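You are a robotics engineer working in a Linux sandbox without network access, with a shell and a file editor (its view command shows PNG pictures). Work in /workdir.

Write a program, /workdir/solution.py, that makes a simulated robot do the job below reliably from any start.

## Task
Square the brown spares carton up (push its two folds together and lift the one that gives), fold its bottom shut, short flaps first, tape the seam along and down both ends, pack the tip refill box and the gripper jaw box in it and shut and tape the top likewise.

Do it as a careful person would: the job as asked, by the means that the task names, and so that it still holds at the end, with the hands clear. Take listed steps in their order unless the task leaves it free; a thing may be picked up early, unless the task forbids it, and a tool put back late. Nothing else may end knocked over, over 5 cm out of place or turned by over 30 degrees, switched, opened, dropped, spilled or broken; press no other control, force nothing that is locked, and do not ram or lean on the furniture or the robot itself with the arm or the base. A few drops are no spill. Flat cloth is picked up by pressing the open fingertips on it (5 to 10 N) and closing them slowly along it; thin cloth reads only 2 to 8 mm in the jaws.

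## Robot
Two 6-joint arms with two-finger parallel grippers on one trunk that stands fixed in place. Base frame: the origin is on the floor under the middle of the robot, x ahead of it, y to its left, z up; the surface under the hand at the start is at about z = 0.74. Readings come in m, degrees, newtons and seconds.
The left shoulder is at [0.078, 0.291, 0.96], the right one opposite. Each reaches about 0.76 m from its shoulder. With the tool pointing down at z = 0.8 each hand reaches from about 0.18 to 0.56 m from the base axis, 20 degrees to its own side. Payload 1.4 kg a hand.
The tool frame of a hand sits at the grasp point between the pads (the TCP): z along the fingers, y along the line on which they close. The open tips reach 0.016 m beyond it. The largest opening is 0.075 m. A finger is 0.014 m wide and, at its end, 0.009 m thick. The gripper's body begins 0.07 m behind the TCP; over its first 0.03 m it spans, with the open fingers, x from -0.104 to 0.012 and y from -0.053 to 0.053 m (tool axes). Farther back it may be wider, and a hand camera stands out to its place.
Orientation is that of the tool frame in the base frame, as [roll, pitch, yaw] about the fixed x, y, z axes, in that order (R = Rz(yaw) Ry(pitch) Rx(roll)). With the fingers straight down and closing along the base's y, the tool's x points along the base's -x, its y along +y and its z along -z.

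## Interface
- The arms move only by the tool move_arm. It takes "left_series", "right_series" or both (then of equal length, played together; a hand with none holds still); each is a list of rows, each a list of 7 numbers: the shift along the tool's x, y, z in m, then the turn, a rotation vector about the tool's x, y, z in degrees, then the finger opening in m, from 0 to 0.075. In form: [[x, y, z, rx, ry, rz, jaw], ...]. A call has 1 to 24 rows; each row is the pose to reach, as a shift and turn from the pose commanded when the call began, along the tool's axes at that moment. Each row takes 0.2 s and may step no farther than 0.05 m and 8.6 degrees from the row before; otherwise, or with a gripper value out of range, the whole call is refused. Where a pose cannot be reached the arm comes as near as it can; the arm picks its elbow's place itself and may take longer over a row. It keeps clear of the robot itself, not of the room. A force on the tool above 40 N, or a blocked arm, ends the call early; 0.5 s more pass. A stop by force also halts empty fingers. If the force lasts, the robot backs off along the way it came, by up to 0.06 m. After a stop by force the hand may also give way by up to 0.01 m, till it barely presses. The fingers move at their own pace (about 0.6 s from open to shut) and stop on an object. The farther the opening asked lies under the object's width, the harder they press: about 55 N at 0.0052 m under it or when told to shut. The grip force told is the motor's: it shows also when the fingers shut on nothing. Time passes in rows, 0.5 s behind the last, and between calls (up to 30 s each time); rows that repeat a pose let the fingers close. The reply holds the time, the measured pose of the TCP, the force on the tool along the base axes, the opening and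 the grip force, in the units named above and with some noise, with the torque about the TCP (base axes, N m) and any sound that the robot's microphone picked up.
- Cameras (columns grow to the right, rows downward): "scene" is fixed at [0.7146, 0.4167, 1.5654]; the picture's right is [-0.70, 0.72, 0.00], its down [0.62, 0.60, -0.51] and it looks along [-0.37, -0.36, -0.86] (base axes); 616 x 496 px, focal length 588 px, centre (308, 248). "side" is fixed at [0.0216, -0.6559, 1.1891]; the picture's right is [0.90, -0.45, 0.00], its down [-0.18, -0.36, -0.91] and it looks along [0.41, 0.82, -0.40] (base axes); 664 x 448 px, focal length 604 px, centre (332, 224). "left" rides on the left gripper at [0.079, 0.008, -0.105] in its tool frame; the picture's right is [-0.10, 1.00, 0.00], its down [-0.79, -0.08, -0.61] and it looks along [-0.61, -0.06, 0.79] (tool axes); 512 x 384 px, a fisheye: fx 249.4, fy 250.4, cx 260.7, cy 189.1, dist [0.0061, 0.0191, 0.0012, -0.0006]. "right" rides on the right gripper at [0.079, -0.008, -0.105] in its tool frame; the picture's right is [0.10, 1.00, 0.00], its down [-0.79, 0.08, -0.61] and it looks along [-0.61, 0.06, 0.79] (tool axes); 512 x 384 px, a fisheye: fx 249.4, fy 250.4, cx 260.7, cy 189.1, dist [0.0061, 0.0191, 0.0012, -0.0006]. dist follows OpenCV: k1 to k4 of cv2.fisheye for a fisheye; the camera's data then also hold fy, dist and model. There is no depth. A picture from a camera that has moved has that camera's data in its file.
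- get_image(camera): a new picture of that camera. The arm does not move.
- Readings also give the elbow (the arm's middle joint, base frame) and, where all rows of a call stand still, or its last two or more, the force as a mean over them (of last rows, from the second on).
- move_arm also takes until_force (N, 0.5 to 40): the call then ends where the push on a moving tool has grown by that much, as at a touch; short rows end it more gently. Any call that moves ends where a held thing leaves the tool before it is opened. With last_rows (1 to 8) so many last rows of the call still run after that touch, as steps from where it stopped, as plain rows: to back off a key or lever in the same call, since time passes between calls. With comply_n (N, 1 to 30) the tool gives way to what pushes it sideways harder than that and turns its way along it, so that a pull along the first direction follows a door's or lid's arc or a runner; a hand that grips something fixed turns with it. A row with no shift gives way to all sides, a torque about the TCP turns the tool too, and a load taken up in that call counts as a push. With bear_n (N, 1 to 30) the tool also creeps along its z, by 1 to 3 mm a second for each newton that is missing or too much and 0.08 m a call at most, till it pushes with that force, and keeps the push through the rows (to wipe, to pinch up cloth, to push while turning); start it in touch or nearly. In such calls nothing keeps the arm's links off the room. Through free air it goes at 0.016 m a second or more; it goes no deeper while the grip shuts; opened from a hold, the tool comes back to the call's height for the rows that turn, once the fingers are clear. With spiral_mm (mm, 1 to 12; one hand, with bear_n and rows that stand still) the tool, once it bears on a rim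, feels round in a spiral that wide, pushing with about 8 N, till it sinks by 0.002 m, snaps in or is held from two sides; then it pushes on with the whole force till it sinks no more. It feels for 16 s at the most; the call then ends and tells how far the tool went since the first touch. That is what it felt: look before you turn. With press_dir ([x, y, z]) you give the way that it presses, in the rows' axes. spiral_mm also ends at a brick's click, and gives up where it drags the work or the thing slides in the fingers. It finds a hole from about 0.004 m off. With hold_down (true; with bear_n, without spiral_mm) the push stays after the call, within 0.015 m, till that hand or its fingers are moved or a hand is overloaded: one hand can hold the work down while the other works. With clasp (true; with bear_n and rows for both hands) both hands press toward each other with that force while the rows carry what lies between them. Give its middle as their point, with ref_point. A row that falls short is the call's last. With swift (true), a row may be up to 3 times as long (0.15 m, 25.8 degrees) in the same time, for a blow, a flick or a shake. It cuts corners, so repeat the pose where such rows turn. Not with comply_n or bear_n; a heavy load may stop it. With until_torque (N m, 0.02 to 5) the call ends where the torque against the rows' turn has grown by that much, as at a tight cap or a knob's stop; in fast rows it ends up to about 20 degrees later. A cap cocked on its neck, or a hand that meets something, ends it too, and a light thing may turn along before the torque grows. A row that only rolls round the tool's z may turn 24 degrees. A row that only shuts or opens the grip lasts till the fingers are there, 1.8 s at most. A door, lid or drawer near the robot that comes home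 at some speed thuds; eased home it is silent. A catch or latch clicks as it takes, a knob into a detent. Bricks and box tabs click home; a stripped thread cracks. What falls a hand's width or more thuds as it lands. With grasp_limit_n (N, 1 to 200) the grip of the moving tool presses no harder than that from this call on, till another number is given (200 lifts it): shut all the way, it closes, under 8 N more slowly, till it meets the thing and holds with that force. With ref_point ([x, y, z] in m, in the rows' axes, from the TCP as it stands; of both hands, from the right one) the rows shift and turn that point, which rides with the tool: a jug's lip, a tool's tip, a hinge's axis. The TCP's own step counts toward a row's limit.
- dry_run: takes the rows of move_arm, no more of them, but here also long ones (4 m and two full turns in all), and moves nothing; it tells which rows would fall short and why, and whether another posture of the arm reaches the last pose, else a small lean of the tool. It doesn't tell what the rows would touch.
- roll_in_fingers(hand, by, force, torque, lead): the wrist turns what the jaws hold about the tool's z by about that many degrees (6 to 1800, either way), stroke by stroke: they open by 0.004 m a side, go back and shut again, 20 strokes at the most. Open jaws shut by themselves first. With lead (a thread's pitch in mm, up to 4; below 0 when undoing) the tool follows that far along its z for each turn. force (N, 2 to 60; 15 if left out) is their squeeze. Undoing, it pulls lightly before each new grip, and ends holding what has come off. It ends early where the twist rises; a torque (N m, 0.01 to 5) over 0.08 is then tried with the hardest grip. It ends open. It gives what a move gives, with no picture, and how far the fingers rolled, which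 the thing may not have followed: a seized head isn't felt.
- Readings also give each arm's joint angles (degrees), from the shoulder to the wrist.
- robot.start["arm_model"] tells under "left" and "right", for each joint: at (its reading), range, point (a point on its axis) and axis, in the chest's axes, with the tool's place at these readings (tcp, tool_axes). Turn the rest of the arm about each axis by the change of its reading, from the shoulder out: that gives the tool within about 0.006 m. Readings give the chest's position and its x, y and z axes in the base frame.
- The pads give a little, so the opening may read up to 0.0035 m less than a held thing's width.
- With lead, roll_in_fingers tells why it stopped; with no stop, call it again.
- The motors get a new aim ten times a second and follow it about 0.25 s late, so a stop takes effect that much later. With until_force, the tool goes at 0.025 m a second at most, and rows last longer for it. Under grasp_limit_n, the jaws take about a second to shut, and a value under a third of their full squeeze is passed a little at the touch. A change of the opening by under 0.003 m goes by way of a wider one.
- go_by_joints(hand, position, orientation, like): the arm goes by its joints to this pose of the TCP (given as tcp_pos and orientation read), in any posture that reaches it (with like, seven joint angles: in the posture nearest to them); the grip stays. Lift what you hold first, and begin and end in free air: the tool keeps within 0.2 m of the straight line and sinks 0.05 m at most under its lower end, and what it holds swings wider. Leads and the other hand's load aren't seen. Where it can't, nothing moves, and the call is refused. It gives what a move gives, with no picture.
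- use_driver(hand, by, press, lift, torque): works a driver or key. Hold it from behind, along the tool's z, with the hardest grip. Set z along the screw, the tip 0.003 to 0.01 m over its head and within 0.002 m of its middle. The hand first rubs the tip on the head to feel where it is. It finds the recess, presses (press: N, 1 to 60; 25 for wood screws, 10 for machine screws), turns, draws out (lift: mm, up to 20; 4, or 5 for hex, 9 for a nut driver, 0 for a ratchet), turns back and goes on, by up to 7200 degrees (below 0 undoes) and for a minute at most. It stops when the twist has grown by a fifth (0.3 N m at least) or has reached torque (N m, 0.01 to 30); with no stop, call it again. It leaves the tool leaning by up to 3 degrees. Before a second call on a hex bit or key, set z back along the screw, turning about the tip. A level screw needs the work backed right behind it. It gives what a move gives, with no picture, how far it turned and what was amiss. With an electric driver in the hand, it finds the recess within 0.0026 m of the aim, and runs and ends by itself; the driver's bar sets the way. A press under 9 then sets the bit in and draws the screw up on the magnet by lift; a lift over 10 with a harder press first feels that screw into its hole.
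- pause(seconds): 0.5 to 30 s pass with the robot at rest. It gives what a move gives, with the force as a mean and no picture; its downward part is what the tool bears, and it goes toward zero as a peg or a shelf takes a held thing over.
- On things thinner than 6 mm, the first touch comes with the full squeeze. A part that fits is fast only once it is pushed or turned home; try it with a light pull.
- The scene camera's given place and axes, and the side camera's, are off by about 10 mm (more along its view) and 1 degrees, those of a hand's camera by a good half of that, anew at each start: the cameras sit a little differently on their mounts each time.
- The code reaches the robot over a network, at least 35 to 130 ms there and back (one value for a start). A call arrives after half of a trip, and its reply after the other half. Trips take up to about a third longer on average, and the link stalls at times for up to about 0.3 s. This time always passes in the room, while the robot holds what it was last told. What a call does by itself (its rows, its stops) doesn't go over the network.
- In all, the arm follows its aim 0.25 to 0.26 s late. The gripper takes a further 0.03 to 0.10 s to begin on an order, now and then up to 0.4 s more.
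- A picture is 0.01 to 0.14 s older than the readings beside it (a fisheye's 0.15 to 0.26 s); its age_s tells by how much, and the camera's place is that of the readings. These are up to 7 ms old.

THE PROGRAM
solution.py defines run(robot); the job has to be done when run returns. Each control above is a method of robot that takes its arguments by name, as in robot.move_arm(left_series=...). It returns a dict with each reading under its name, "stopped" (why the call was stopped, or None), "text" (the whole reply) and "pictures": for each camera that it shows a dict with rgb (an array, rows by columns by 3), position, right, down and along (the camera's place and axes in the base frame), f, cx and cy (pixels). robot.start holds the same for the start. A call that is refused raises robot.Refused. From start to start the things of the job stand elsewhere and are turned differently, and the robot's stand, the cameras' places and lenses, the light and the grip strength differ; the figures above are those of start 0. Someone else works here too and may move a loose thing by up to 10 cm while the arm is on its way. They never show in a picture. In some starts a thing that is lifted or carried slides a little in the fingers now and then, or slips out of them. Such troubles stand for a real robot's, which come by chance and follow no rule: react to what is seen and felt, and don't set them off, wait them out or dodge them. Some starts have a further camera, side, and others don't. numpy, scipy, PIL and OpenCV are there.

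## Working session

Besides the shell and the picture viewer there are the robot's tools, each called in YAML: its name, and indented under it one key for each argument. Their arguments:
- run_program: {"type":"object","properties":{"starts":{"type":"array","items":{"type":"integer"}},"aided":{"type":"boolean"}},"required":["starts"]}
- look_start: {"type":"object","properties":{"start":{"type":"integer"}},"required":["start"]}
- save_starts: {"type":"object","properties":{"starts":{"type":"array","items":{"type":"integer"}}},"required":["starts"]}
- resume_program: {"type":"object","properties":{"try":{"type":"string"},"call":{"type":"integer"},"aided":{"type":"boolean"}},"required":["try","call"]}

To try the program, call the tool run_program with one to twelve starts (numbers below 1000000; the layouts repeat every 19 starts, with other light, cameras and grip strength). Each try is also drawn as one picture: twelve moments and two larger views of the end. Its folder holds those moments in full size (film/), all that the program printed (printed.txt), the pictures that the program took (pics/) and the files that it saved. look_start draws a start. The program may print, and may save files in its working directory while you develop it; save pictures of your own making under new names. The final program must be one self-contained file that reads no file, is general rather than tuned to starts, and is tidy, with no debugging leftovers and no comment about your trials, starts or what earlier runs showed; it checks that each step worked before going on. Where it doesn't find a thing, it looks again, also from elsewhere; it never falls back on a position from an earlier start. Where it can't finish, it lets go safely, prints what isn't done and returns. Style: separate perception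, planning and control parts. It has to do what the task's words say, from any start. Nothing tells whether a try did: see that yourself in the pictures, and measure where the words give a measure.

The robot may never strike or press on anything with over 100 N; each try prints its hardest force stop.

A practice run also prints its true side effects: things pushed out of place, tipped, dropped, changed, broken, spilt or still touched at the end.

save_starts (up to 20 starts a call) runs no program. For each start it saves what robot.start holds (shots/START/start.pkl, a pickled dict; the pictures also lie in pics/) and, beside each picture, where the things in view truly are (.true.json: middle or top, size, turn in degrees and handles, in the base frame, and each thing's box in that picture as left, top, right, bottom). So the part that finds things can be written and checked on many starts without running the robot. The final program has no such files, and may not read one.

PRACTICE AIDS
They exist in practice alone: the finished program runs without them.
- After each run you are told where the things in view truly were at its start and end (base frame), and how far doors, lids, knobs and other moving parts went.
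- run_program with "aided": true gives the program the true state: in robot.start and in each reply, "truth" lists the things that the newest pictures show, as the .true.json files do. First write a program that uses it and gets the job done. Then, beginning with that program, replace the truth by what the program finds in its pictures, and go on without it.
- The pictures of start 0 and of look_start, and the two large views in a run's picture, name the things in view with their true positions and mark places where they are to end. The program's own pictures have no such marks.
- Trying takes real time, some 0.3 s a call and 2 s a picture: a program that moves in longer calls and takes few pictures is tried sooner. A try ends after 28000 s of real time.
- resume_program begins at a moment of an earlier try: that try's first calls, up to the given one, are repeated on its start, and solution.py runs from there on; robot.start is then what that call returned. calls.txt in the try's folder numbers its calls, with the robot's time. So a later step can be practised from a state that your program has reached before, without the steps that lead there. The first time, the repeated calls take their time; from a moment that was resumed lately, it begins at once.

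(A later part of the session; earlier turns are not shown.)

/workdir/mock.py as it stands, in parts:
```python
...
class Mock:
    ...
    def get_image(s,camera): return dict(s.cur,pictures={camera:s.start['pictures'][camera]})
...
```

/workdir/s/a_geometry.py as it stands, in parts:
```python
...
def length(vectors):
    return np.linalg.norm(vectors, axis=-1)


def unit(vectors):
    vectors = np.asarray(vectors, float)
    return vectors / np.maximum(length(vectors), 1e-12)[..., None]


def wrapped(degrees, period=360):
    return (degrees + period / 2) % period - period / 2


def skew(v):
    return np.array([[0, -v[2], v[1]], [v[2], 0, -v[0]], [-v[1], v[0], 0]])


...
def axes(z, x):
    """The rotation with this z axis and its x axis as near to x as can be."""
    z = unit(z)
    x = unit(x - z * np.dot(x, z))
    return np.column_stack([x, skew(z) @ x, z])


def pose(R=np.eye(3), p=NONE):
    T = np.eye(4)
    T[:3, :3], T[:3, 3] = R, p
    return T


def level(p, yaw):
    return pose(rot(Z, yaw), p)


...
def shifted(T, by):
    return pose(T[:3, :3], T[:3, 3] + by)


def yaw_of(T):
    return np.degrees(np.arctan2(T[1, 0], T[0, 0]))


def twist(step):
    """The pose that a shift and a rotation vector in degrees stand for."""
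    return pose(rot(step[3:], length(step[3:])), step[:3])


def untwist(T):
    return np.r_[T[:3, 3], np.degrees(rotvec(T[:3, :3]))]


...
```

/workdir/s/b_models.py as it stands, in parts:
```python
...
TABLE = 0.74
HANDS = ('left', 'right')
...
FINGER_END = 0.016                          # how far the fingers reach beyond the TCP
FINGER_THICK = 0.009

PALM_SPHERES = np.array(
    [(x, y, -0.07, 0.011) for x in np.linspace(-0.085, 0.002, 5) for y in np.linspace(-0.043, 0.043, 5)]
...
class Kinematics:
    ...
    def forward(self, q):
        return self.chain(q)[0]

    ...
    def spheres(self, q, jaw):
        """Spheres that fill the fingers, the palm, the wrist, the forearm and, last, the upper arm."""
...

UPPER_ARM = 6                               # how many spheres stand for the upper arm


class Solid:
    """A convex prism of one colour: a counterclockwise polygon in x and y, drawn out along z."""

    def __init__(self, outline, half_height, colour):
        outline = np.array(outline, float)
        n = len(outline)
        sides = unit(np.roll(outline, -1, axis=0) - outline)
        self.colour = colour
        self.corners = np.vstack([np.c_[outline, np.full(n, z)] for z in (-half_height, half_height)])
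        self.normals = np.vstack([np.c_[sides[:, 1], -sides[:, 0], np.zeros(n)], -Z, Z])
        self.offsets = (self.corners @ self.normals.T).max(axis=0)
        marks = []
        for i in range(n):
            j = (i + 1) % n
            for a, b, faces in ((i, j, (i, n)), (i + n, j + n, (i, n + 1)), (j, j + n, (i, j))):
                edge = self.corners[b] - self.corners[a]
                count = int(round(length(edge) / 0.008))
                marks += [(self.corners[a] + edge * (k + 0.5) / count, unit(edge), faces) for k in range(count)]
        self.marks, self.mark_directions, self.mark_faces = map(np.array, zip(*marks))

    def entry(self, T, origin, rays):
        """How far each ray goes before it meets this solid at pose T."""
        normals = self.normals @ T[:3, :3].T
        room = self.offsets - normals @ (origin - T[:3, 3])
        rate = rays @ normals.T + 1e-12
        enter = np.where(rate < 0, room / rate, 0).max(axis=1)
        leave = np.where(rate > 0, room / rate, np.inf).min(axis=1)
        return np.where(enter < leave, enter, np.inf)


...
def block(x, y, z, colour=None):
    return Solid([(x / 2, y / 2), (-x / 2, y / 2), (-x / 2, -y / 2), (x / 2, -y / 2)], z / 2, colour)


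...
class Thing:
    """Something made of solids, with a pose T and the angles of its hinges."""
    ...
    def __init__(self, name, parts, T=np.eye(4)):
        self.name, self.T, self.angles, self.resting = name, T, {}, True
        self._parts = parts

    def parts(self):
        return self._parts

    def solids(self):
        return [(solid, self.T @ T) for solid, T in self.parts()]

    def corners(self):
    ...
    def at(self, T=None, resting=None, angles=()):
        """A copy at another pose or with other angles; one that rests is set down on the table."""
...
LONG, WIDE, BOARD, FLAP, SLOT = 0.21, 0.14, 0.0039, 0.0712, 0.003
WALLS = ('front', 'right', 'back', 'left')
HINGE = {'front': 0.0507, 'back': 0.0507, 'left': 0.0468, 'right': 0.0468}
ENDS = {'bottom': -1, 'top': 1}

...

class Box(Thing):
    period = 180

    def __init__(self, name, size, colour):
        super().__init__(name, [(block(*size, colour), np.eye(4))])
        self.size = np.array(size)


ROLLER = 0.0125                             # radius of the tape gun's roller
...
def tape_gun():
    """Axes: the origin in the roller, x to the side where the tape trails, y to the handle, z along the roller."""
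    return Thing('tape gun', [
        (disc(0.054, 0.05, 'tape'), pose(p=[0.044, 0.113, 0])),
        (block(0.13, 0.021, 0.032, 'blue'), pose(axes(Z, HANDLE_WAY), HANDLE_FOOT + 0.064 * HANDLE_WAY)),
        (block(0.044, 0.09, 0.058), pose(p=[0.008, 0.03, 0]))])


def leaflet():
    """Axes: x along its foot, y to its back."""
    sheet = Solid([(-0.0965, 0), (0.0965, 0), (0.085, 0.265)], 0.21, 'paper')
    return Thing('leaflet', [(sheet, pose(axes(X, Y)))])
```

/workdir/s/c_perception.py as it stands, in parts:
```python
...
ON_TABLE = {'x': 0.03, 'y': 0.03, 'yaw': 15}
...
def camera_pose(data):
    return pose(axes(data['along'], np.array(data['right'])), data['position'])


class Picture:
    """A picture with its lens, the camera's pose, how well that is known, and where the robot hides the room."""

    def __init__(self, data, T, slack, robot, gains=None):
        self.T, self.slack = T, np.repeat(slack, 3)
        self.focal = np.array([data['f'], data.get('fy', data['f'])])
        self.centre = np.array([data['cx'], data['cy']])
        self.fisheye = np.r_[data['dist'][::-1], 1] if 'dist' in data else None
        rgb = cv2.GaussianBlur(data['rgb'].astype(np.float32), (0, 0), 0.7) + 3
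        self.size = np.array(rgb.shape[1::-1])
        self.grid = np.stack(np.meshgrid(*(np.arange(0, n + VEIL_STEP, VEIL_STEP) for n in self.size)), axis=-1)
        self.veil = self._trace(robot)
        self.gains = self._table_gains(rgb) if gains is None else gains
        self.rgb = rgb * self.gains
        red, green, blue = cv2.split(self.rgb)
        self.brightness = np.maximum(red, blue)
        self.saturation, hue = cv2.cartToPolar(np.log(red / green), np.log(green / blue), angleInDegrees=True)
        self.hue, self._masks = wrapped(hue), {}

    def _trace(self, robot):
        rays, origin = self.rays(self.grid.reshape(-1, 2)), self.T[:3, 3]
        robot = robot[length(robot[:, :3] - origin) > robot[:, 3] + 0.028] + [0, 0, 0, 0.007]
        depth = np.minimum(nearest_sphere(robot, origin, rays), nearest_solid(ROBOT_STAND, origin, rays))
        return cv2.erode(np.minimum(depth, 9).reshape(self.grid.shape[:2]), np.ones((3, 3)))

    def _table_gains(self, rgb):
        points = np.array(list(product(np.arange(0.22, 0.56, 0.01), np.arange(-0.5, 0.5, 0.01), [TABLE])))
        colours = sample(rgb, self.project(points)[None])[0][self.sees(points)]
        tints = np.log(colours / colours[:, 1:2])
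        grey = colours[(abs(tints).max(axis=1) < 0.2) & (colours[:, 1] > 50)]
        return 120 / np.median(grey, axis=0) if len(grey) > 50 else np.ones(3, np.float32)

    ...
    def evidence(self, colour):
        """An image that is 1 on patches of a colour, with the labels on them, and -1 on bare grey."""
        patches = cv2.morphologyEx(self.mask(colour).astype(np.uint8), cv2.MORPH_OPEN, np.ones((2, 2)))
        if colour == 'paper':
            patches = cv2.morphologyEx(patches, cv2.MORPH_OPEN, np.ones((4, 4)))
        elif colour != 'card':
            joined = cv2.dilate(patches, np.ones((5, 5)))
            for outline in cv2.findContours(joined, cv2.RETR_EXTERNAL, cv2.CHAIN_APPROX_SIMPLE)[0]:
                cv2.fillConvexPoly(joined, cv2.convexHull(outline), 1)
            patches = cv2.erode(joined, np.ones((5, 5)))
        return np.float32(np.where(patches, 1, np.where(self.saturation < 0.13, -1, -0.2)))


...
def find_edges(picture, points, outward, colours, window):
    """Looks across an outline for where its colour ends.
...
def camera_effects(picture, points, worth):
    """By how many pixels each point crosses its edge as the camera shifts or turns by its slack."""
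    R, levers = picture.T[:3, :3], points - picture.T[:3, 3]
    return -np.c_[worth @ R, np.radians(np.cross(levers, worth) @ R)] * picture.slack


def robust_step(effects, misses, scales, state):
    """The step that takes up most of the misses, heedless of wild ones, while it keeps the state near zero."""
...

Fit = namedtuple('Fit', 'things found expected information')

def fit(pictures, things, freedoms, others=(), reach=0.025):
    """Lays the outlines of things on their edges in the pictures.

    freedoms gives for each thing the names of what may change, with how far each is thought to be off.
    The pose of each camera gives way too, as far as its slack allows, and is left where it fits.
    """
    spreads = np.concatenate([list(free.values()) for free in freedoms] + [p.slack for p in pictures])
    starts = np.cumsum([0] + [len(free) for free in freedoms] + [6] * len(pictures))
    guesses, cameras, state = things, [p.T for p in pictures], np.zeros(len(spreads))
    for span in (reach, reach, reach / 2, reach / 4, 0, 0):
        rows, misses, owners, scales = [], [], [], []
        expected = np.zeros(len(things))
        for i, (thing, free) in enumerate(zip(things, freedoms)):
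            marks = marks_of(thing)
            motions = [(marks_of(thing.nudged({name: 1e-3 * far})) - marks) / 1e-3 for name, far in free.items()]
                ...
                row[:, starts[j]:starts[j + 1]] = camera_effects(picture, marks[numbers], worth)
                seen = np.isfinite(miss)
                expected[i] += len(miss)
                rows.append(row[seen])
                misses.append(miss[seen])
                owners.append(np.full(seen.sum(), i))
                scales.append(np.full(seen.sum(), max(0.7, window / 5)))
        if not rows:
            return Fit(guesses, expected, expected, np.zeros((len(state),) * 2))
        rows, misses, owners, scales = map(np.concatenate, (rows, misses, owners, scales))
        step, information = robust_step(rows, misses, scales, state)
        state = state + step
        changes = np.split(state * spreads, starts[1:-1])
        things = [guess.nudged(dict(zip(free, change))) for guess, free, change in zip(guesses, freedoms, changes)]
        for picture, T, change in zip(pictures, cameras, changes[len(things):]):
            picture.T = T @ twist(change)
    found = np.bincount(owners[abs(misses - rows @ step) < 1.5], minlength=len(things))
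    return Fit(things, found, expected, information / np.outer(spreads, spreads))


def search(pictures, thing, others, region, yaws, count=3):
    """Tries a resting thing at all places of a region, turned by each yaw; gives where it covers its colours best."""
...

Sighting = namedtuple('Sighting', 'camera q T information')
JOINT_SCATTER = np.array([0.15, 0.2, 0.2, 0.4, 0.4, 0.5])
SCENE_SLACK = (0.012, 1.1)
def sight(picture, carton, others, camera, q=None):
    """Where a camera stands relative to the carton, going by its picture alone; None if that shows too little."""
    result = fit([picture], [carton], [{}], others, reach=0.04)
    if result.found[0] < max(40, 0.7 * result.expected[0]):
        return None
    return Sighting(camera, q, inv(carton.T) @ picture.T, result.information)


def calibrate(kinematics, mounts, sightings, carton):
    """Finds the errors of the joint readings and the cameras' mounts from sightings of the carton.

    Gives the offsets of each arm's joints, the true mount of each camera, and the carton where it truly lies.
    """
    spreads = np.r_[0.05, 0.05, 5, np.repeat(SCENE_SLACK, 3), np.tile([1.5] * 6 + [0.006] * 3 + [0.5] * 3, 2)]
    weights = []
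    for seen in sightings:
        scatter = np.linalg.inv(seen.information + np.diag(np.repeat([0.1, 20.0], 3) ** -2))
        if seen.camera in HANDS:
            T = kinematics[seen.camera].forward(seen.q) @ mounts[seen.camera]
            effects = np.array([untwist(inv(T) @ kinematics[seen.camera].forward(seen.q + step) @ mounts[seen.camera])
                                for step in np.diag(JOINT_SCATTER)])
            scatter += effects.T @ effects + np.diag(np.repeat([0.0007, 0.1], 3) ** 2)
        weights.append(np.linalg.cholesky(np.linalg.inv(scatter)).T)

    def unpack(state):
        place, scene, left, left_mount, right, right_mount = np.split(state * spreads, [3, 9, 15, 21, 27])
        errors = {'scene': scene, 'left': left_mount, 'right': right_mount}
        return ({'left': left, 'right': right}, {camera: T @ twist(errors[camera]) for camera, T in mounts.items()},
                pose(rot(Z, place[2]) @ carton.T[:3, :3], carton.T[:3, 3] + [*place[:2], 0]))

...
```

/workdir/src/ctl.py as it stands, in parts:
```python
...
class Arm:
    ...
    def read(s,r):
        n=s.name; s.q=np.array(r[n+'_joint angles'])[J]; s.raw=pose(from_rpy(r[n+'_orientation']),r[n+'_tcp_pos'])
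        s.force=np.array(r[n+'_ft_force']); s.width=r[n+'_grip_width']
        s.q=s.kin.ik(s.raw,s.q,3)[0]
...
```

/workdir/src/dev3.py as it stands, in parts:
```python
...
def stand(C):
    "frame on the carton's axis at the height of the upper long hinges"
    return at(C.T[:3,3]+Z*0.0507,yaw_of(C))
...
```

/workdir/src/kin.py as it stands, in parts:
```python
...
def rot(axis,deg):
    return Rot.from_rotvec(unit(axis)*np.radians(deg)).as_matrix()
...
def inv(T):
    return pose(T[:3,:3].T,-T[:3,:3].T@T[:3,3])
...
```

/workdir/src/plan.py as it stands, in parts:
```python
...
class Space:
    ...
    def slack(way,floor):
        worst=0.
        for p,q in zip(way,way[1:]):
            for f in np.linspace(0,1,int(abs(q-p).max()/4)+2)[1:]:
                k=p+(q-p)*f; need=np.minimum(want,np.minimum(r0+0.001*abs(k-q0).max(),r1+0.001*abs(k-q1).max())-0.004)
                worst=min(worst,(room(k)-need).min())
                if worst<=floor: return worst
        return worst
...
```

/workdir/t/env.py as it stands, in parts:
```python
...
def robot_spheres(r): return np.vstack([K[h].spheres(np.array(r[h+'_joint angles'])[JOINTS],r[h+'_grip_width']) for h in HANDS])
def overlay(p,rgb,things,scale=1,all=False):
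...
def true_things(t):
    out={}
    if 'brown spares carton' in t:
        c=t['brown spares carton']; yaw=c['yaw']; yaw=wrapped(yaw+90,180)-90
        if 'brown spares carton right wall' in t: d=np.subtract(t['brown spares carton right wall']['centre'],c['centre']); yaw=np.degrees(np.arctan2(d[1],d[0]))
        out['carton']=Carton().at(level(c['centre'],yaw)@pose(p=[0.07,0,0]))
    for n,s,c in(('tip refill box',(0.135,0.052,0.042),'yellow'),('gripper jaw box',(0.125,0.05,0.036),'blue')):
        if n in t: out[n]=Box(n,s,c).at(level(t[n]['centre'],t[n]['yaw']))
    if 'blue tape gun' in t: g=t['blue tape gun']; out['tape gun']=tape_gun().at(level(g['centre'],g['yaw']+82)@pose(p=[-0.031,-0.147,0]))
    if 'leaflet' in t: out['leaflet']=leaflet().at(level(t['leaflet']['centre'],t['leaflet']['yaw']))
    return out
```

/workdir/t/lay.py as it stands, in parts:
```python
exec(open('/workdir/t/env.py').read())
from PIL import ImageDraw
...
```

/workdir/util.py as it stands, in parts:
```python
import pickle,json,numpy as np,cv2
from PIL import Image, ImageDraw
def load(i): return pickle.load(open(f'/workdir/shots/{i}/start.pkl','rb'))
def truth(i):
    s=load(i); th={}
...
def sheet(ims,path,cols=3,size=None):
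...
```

View /workdir/tmp/a.png

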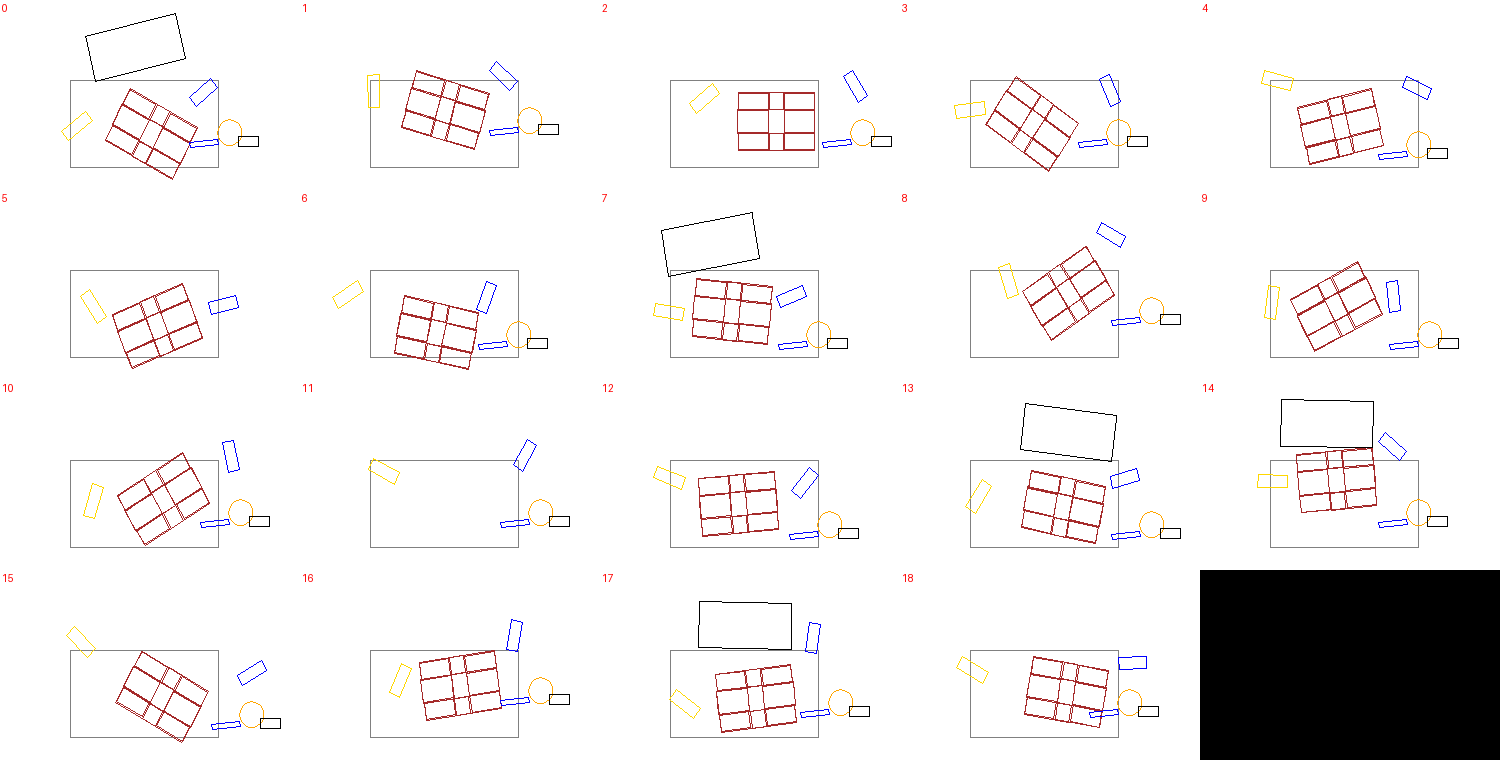

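```bash
cd /workdir && python3 - <<'E'
s=open('s/b_models.py').read()
a=s.index("ENDS = {"); b=s.index("class Box(Thing)")
s=s[:a]+'''ENDS = {'upper': 1, 'lower': -1}
FACING = {'front': 'back', 'back': 'front', 'left': 'left', 'right': 'right', 'upper': 'lower', 'lower': 'upper'}
LYING = pose(rot(X, 90))


class Carton(Thing):
    """Axes: x along the long walls to the right wall, y from the front to the back wall, z to the upper end.

    The angle 'wall' lies between the front and the left wall. A flap's angle is 0 in line with its wall
    and 90 when shut. The flat carton lies on its front wall, with the upper end toward the robot.
    """

    def __init__(self):
        super().__init__('carton', None, level(NONE, -90) @ LYING)
        self.angles = {'wall': 2.0, **{flap: 0.0 for flap in product(ENDS, WALLS)}}

    def parts(self):
        across = X * cos(self.angles['wall']) + Y * sin(self.angles['wall'])
        walls = {'front': (-across * WIDE / 2, X, -Y, LONG), 'back': (across * WIDE / 2, X, Y, LONG),
                 'left': (-X * LONG / 2, across, skew(Z) @ across, WIDE),
                 'right': (X * LONG / 2, across, -skew(Z) @ across, WIDE)}
        parts = []
        for name, (middle, along, out, width) in walls.items():
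            parts.append((block(width, 2 * HINGE[name], BOARD, 'card'),
                          pose(axes(out, along), middle + out * BOARD / 2)))
            for end, sign in ENDS.items():
                fold = self.angles[end, name]
                reach = sign * Z * cos(fold) - out * sin(fold)
                face = out * cos(fold) + sign * Z * sin(fold)
                centre = middle + sign * Z * HINGE[name] + reach * FLAP / 2 + face * BOARD / 2
                parts.append((block(width - 2 * SLOT, FLAP, BOARD, 'card'), pose(axes(face, along), centre)))
        return parts

    def folded(self, **flaps):
        """A copy with the named upper flaps at other angles."""
        return self.at(angles={('upper', name): angle for name, angle in flaps.items()})

    def renamed(self):
        """The same carton with upper and lower, and front and back, exchanged."""
        angles = {(FACING[end], FACING[name]): self.angles[end, name] for end, name in product(ENDS, WALLS)}
        return self.at(self.T @ pose(rot(X, 180)), angles={'wall': 180 - self.angles['wall'], **angles})

    def footing(self):
        """Of a lying carton: a level frame on the table under the middle of the front wall."""
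        middle = self.T[:3, 3] - self.T[:3, 0] * cos(self.angles['wall']) * WIDE / 2
        return level([*middle[:2], TABLE], yaw_of(self.T))

    def rim(self):
        """Of a standing carton: a level frame on its axis at the height of the upper long hinges."""
        return level(self.T[:3, 3] + Z * HINGE['front'], yaw_of(self.T))


'''+s[b:]
a=s.index("def leaflet()")
s=s[:a]+'''GUN_WEIGHT, GUN_BALANCE = 4.3, np.array([0.035, 0.125, 0])
GUN_SPHERES = np.array(
    [(0, 0, z, 0.013) for z in (-0.018, 0, 0.018)] + [(0.024, 0.014, z, 0.006) for z in (-0.022, 0, 0.022)]
    + [(0.044 + 0.036 * cos(a), 0.113 + 0.036 * sin(a), z, 0.018) for a in range(0, 360, 45) for z in (-0.011, 0.011)]
    + [(0.007, y, z, 0.014) for y in (0.03, 0.06) for z in (-0.016, 0.016)]
    + [(0, y, 0, 0.018) for y in np.linspace(0.17, 0.28, 6)])


def leaflet():
    """A printed sheet that leans back on its stand. Axes: x along its foot, y to its back."""
    return Thing('leaflet', [(block(0.42, 0.306, 0.002, 'paper'), pose(rot(X, 60), [0, -0.02, 0.1325])),
                             (block(0.40, 0.08, 0.18), pose(p=[0, 0.055, 0.09]))], level(NONE, -90))
'''
s=s.replace('''        self._parts = parts

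    def parts(self):
        return self._parts

    def solids(self):
        return [(solid, self.T @ T) for solid, T in self.parts()]
''','''        self._parts = parts

    def parts(self):
        return self._parts

    def solids(self):
        return [(solid, self.T @ T) for solid, T in self.parts()]
''')
s=s.replace('''        self.size = np.array(size)
''','''        self.size = np.array(size)
        self.spheres = np.array([(x, 0, 0, 0.03) for x in np.linspace(-1, 1, 4) * (size[0] / 2 - 0.015)])
''')
s=s.replace('''UPPER_ARM = 6                               # how many spheres stand for the upper arm


class Solid''','''class Solid''').replace("FINGER_THICK = 0.009\n","FINGER_THICK = 0.009\nUPPER_ARM = 6                               # how many spheres stand for the upper arm\n")
s=s.replace('''        self.normals = np.vstack''','''        self.half = abs(self.corners).max(axis=0)
        self.normals = np.vstack''')
open('s/b_models.py','w').write(s)

s=open('s/c_perception.py').read()
s=s.replace("Fit = namedtuple('Fit', 'things found expected information')","Fit = namedtuple('Fit', 'things cameras found expected information')")
s=s.replace("as far as its slack allows, and is left where it fits.\n    \"\"\"\n","as far as its slack allows.\n    \"\"\"\n    pictures = [copy.copy(picture) for picture in pictures]\n")
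s=s.replace("return Fit(guesses, expected, expected,","return Fit(guesses, cameras, expected, expected,")
s=s.replace("return Fit(things, found, expected,","return Fit(things, [p.T for p in pictures], found, expected,")
s=s.replace("inv(carton.T) @ picture.T, result.information)","inv(carton.T) @ result.cameras[0], result.information)")
s=s.replace('''def calibrate(''','''# Stretches of an open finger's outline as its own camera sees them, and the side on which the finger ends.
FINGER_EDGES = [((-0.0268, 0.0406, 0.0055), (-0.0434, 0.0406, -0.0205), -Y),
                ((0.0015, 0.0453, 0.0095), (0.0035, 0.0469, -0.0085), Y),
                ((0.0045, 0.0497, -0.0185), (0.0065, 0.0574, -0.0425), Y)]


def sight_fingers(picture, hand):
    """Where a hand's camera sits on the tool, going by the open fingers in a picture whose pose is the mount."""
    points, outward = [], []
    for (start, end, side), mirror in product(FINGER_EDGES, ([1, 1, 1], [1, -1, 1])):
        points.append(np.linspace(start, end, 10) * mirror)
        out = unit(np.cross(points[-1] - picture.T[:3, 3], points[-1][-1] - points[-1][0]))
        outward.append(out * np.sign(out @ (side * mirror))[:, None])
    points, outward, mount, state = np.vstack(points), np.vstack(outward), picture.T, np.zeros(6)
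    for window in (16, 10, 5, 3, 3):
        misses, worth = find_edges(picture, points, outward, np.full(len(points), 'finger'), window)
        seen = np.isfinite(misses)
        effects = camera_effects(picture, points, worth)[seen]
        step, information = robust_step(effects, misses[seen], max(0.7, window / 5), state)
        state = state + step
        picture.T = mount @ twist(state * picture.slack)
    if (abs(misses[seen]) < 1).sum() < 0.7 * len(points):
        return None
    return Sighting(hand, None, picture.T, information / np.outer(picture.slack, picture.slack))


def calibrate(''')
s=s.replace('''"""Finds the errors of the joint readings and the cameras' mounts from sightings of the carton.
''','''"""Finds the errors of the joint readings and the cameras' mounts from sightings of the carton and the fingers.
''')
s=s.replace('''        if seen.camera in HANDS:
            T = kinematics[seen.camera].forward(seen.q) @''','''        scatter += np.diag(np.repeat([0.0008, 0.1], 3) ** 2)
        if seen.q is not None:
            T = kinematics[seen.camera].forward(seen.q) @''').replace("scatter += effects.T @ effects + np.diag(np.repeat([0.0007, 0.1], 3) ** 2)","scatter += effects.T @ effects")
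s=s.replace('''            if seen.camera in HANDS:
                T = kinematics[seen.camera].forward(seen.q + offsets[seen.camera]) @ T
            miss = weight @ untwist(inv(place @ seen.T) @ T)
''','''            if seen.q is not None:
                T = inv(place) @ kinematics[seen.camera].forward(seen.q + offsets[seen.camera]) @ T
            elif seen.camera == 'scene':
                T = inv(place) @ T
            miss = weight @ untwist(inv(seen.T) @ T)
''')
s=s.replace("def __init__(self, data, T, slack, robot, gains=None):\n        self.T, self.slack = T,","def __init__(self, data, T, slack, robot, gains):\n        self.data, self.T, self.slack = data, T,")
s=s.replace("self.gains = self._table_gains(rgb) if gains is None else gains","self.gains = self._table_gains(rgb, gains)")
s=s.replace("def _table_gains(self, rgb):\n","def _table_gains(self, rgb, last):\n").replace("if len(grey) > 50 else np.ones(3, np.float32)","if len(grey) > 150 else last")
s=s.replace('''        if colour == 'paper':
            patches = cv2.morphologyEx(patches, cv2.MORPH_OPEN, np.ones((4, 4)))
''','''        if colour == 'paper':
            patches = cv2.morphologyEx(patches, cv2.MORPH_CLOSE, np.ones((15, 15)))
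''')
s=s.replace("Sighting = namedtuple(",'''def scatter_of(result):
    """How far off the place of a fit's first thing may be, going by the pictures alone."""
    loose = np.diag(np.full(len(result.information), 1e-6))
    return np.sqrt(np.diag(np.linalg.inv(result.information + loose))[:2].sum())


def locate(pictures, guesses, others, freedoms, region=None, turn=180):
    """Finds a thing in the pictures, at one of the guessed poses or else anywhere in a region.

    Gives the thing as it fits best and a verdict: 'seen', 'hidden' if the pictures can't tell, or 'lost'.
    """
    def merit(result):
        return 2 * result.found[0] - result.expected[0]

    def share(result):
        return result.found[0] / max(result.expected[0], 1)

    results = [fit(pictures, [guess], [freedoms], others) for guess in guesses]
    if region is not None and (share(max(results, key=merit)) < 0.75 or max(results, key=merit).found[0] < 25):
        for guess in guesses:
            yaws = np.arange(-min(turn, guess.period / 2), min(turn, guess.period / 2), 6.0)
            results += [fit(pictures, [place], [freedoms], others)
                        for place in search(pictures, guess, others, region, yaws)]
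    best = max(results, key=merit)
    if best.found[0] >= 25 and share(best) >= 0.6 and best.scatter < 0.006:
        return best.things[0], 'seen'
    return guesses[0], 'lost' if results[0].expected[0] >= 25 and share(results[0]) < 0.6 else 'hidden'


Sighting = namedtuple(''')
a=s.index("def scatter_of"); b=s.index("def locate"); s=s[:a]+s[b:]
s=s.replace("'things cameras found expected information'","'things cameras found expected scatter information'")
s=s.replace("Fit(guesses, cameras, expected, expected, np.zeros","Fit(guesses, cameras, expected, expected, np.inf, np.zeros")
s=s.replace("    return Fit(things, [p.T for p in pictures], found, expected,","    scatter = length(spreads[:2] * np.sqrt(np.diag(np.linalg.inv(information + np.eye(len(state))))[:2]))\n    return Fit(things, [p.T for p in pictures], found, expected, scatter,")
s+='''

class Cameras:
    """Takes pictures, each with the best knowledge of where its camera stands."""

    def __init__(self, robot, arms):
        self.robot, self.arms = robot, arms
        self.mounts, self.gains = {}, dict.fromkeys(('scene', *HANDS), np.ones(3, np.float32))
        self.slack = {'scene': SCENE_SLACK, **dict.fromkeys(HANDS, (0.012, 2.5))}

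    def take(self, name, slack=None):
        data = self.robot.get_image(camera=name)['pictures'][name]
        arm = self.arms.get(name)
        T = self.mounts.setdefault(name, inv(arm.reading) @ camera_pose(data) if arm else camera_pose(data))
        robot = np.vstack([each.kinematics.spheres(each.q, each.width) for each in self.arms.values()])
        picture = Picture(data, arm.T @ T if arm else T, slack or self.slack[name], robot, self.gains[name])
        self.gains[name] = picture.gains
        return picture

    def sight_fingers(self, hand, pictures):
        """In the median of many pictures the room blurs away and the fingers stay."""
        data = {**pictures[0].data, 'rgb': np.median([p.data['rgb'] * p.gains for p in pictures], axis=0)}
        nothing = np.array([[0, 0, -9, 0]])
        return sight_fingers(Picture(data, self.mounts[hand], (0.007, 0.5), nothing, np.ones(3, np.float32)), hand)

    def adopt(self, mounts):
        self.mounts = mounts
        self.slack = {'scene': (0.0015, 0.12), **dict.fromkeys(HANDS, (0.002, 0.5))}
'''
open('s/c_perception.py','w').write(s)
s=open('t/env.py').read()
s=s.replace("@pose(p=[0.07,0,0]))","@pose(p=[0.07,0,0])@LYING)")
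s+='''
G1=np.ones(3,np.float32)
def err(a,b): d=a.T[:3,3]-b.T[:3,3]; return f"{1000*d[0]:.0f},{1000*d[1]:.0f},{wrapped(yaw_of(a.T)-yaw_of(b.T),a.period):.0f}"
'''
open('t/env.py','w').write(s)
E
cat > t/p2.py <<'E'
exec(open('/workdir/t/env.py').read())
ims=[]; out={}
for i in range(19):
    s=load(i); TT=true_things(truth(i)); R=robot_spheres(s); t0=time.time()
    P=[Picture(s['pictures'][c],camera_pose(s['pictures'][c]),SCENE_SLACK if c=='scene' else (0.012,2.5),R,G1) for c in('scene','left','right')]; known=[]; line=f'{i}'
    for th,reg,turn in((leaflet(),((0.55,0.9),(-0.3,0.35)),42),(Carton(),((0.22,0.6),(-0.3,0.3)),90),(tape_gun(),((0.2,0.6),(-0.7,-0.2)),180),(Box('tip refill box',(0.135,0.052,0.042),'yellow'),((0.2,0.8),(-0.6,0.6)),180),(Box('gripper jaw box',(0.125,0.05,0.036),'blue'),((0.2,0.8),(-0.6,0.6)),180)):
        g=th.at(shifted(th.T,[5,0,0])); f,v=locate(P,[g],known,ON_TABLE,reg,turn); r=fit(P,[f],[ON_TABLE],known)
        if v=='seen': known.append(f)
        line+=f" | {v[0]} {r.found[0]}/{r.expected[0]:.0f} s{1000*r.scatter:.0f} "+(err(f,TT[th.name]) if th.name in TT and v=='seen' else f"[{f.T[0,3]:.2f} {f.T[1,3]:.2f} {yaw_of(f.T):.0f}]")
        out[i,th.name]=f.T
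    print(line,round(time.time()-t0,1))
pickle.dump(out,open('/workdir/tmp/found.pkl','wb'))
E
sed -i 's/best.scatter < 0.006/best.scatter < max(0.006, 1.8 * min(p.slack[0] for p in pictures))/' s/c_perception.py; python3 t/p2.py
```

```text
0 | s 157/185 s14 -1,16,0 | s 361/365 s10 -2,-1,0 | s 171/205 s13 -1,-12,1 | s 117/145 s13 -5,-0,-0 | s 66/99 s17 -7,-5,-0 9.7
1 | s 185/274 s12 [0.76 0.12 -83] | s 379/390 s10 -0,-10,-0 | s 127/147 s14 -17,-27,0 | s 56/66 s21 -6,-9,0 | s 33/57 s21 -228,-9,50 8.7
2 | s 261/380 s15 [0.73 -0.12 -91] | s 348/367 s10 4,-3,-0 | s 140/159 s15 1,-21,-0 | h 0.0/0 sinf [5.00 0.00 0] | s 24/112 s29 48,12,-1 9.4
3 | h 0.0/0 sinf [5.00 0.00 -90] | s 301/323 s10 0,9,-0 | s 61/76 s16 -16,-7,-1 | s 64/71 s19 3,25,-0 | h 0.0/0 sinf [5.00 0.00 0] 8.3
4 | s 285/402 s12 [0.69 0.05 -99] | s 192/267 s14 13,1,0 | s 86/136 s14 17,0,-2 | h 0.0/0 sinf [5.00 0.00 0] | h 0.0/0 sinf [5.00 0.00 0] 8.9
5 | s 230/310 s15 [0.68 -0.07 -80] | s 303/322 s11 -11,15,0 | s 130/169 s13 [0.25 -0.57 1] | s 116/127 s14 -8,11,-1 | s 56/90 s16 9,16,-0 8.9
6 | h 0.0/0 sinf [5.00 0.00 -90] | s 213/225 s13 9,5,0 | s 104/128 s15 -5,-1,-3 | h 0.0/0 sinf [5.00 0.00 0] | h 0.0/0 sinf [5.00 0.00 0] 7.1
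7 | s 280/309 s12 9,9,0 | s 412/413 s10 6,7,-0 | s 74/101 s16 -2,-20,2 | s 104/108 s15 -1,0,1 | h 0.0/0 sinf [5.00 0.00 0] 6.9
8 | h 0.0/0 sinf [5.00 0.00 -90] | s 305/331 s11 3,-14,-0 | s 136/163 s15 -1,-18,-0 | h 0.0/0 sinf [5.00 0.00 0] | h 0.0/0 sinf [5.00 0.00 0] 7.6
9 | h 0.0/0 sinf [5.00 0.00 -90] | s 287/421 s12 2,-7,-0 | s 134/164 s16 -9,-18,0 | s 72/117 s16 -4,-16,-0 | h 0.0/0 sinf [5.00 0.00 0] 8.4
10 | s 249/249 s11 [0.72 -0.04 -96] | s 376/392 s10 7,-1,1 | s 167/237 s13 10,-17,1 | s 101/104 s16 9,-12,2 | s 76/126 s15 -1,10,1 9.3
11 | s 300/379 s16 [0.72 -0.04 -92] | s 423/435 s10 [0.41 -0.00 -122] | s 70/89 s17 -10,-8,1 | s 88/92 s19 -5,-2,1 | s 65/110 s18 -10,-4,-0 9.2
12 | s 346/369 s12 [0.70 0.03 -93] | s 278/293 s11 5,8,-0 | s 125/165 s14 13,-11,-0 | h 0.0/0 sinf [5.00 0.00 0] | h 0.0/0 sinf [5.00 0.00 0] 9.0
13 | s 293/296 s11 4,-12,-1 | s 431/431 s10 5,-2,-0 | s 27/107 s20 -46,-39,-3 | h 0.0/0 sinf [5.00 0.00 0] | s 120/128 s13 2,-9,0 9.6
14 | s 330/352 s12 8,-4,0 | s 336/338 s11 4,3,-0 | s 72/100 s15 -16,-9,-2 | s 46/71 s18 16,3,-1 | h 0.0/0 sinf [5.00 0.00 0] 9.1
15 | h 0.0/0 sinf [5.00 0.00 -90] | s 330/335 s10 -6,-11,0 | s 149/173 s14 -16,-20,-0 | h 0.0/0 sinf [5.00 0.00 0] | s 68/88 s21 -3,-5,-0 12.2
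16 | s 193/413 s16 [0.77 -0.00 -110] | s 357/365 s10 7,2,0 | s 125/142 s15 -7,-10,-0 | s 40/54 s18 1,-3,1 | h 0.0/0 sinf [5.00 0.00 0] 8.1
17 | s 293/316 s11 1,3,0 | s 392/394 s10 -4,5,0 | s 128/182 s13 3,-12,1 | s 91/112 s15 -7,12,2 | s 64/98 s16 6,4,1 6.8
18 | s 257/270 s11 [0.65 -0.00 -100] | s 354/376 s10 3,7,-1 | h 0.0/0 sinf [5.00 0.00 0] | s 88/135 s15 8,-3,-1 | s 88/131 s15 -6,-10,0 7.8
```

```bash
cd /workdir && cat > t/p3.py <<'E'
exec(open('/workdir/t/env.py').read())
ims=[]; out={}; F=pickle.load(open('/workdir/tmp/found.pkl','rb'))
for i in map(int,sys.argv[1].split(',')) if len(sys.argv)>1 else range(19):
    s=load(i); TT=true_things(truth(i)); R=robot_spheres(s); t0=time.time()
    P=[Picture(s['pictures'][c],camera_pose(s['pictures'][c]),SCENE_SLACK if c=='scene' else (0.012,2.5),R,G1) for c in('scene','left','right')]; line=f'{i}'
    C=TT.get('carton') or Carton().at(F[i,'carton']); th=[C]+[v for k,v in TT.items() if 'box' in k]; r=fit(P,th,[{}]*len(th),[],0.04)
    for p,T in zip(P,r.cameras): p.T=T; p.slack=np.repeat([0.002,0.5],3); p.veil=p._trace(R)
    known=[C]
    for th,reg,turn in((leaflet(),((0.55,0.9),(-0.3,0.35)),42),(tape_gun(),((0.2,0.6),(-0.7,-0.2)),180),(Box('tip refill box',(0.135,0.052,0.042),'yellow'),((0.2,0.8),(-0.6,0.6)),180),(Box('gripper jaw box',(0.125,0.05,0.036),'blue'),((0.2,0.8),(-0.6,0.6)),180)):
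        g=th.at(shifted(th.T,[5,0,0])); f,v=locate(P,[g],known,ON_TABLE,reg,turn); r=fit(P,[f],[ON_TABLE],known)
        if v=='seen': known.append(f)
        line+=f" | {v[0]} {r.found[0]:.0f}/{r.expected[0]:.0f} s{min(1000*r.scatter,99):.0f} "+(err(f,TT[th.name]) if th.name in TT and v=='seen' else f"[{f.T[0,3]:.2f} {f.T[1,3]:.2f} {yaw_of(f.T):.0f}]" if v=='seen' else '')
        out[i,th.name]=f.T
    print(line)
    if len(sys.argv)>1:
        ims+=[cv2.resize(overlay(p,p.data['rgb'],list({**{k.name:k for k in known},**TT}.values())),(512,384)) for p in P]
if ims: sheet(ims,'/workdir/tmp/a.png',3)
else: pickle.dump({**F,**out},open('/workdir/tmp/found.pkl','wb'))
E
python3 t/p3.py
```

```text
0 | s 191/216 s3 7,2,-0 | s 158/192 s4 2,-7,0 | s 112/142 s4 -1,4,0 | s 85/105 s5 1,-3,0
1 | s 221/236 s4 [0.74 0.11 -89] | s 137/161 s4 2,-10,0 | h 0/0 s99  | h 0/0 s99 
2 | s 369/391 s3 [0.72 -0.12 -90] | s 137/166 s4 4,-7,0 | h 0/0 s99  | s 73/111 s6 -2,3,-1
3 | s 318/355 s3 [0.72 0.18 -89] | s 49/76 s4 -2,0,-1 | s 75/83 s6 -2,6,0 | h 0/0 s99 
4 | s 341/373 s3 [0.69 0.02 -99] | s 85/136 s4 2,-1,-0 | h 0/0 s99  | h 0/0 s99 
5 | s 276/279 s3 [0.70 -0.10 -81] | s 127/166 s4 [0.25 -0.58 0] | s 115/124 s4 3,2,0 | s 54/85 s5 8,2,-1
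6 | h 0/0 s99  | s 86/135 s4 -1,-5,0 | h 0/0 s99  | h 0/0 s99 
7 | s 278/303 s3 -2,5,0 | h 0/0 s99  | s 105/109 s4 -1,-1,1 | s 61/83 s5 9,11,1
8 | s 350/367 s3 [0.79 0.04 -96] | s 145/168 s4 -7,-8,-0 | s 118/157 s4 1,3,1 | h 0/0 s99 
9 | s 235/244 s4 [0.70 -0.01 -90] | s 120/162 s4 -1,-8,0 | s 90/126 s4 1,-1,0 | s 77/114 s5 0,-4,-1
10 | h 0/0 s99  | s 197/236 s3 3,-9,0 | s 85/116 s5 -1,1,0 | s 106/156 s5 -4,1,1
11 | s 338/340 s3 [0.72 -0.04 -92] | s 65/91 s5 0,-5,-0 | h 0/0 s99  | s 77/117 s5 1,-2,-0
12 | s 350/376 s3 [0.69 0.02 -93] | s 115/158 s4 0,2,-0 | h 0/0 s99  | s 75/116 s5 -1,-3,-0
13 | s 306/310 s3 3,-3,-1 | s 74/112 s4 1,-3,-0 | s 56/91 s5 -1,-0,1 | s 119/128 s4 0,-2,0
14 | s 249/280 s3 -2,-4,-1 | s 66/100 s4 1,-13,0 | s 53/78 s5 20,2,-1 | h 0/0 s99 
15 | s 387/409 s3 [0.68 -0.03 -91] | s 142/171 s4 -7,-5,-0 | h 0/0 s99  | s 63/80 s6 10,5,0
16 | s 332/361 s4 [0.75 -0.01 -108] | s 126/145 s4 -2,-12,0 | s 52/73 s5 -0,1,-0 | h 0/0 s99 
17 | s 282/301 s3 2,4,-0 | s 123/177 s4 3,-8,0 | s 91/112 s4 1,2,1 | s 63/98 s6 7,0,0
18 | s 254/269 s3 [0.65 -0.01 -100] | h 0/0 s99  | s 92/122 s4 1,2,-0 | s 87/132 s5 0,-1,0
```

```bash
cd /workdir && python3 t/p3.py 2,4,6 > /dev/null
```

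```text
(no output)
```

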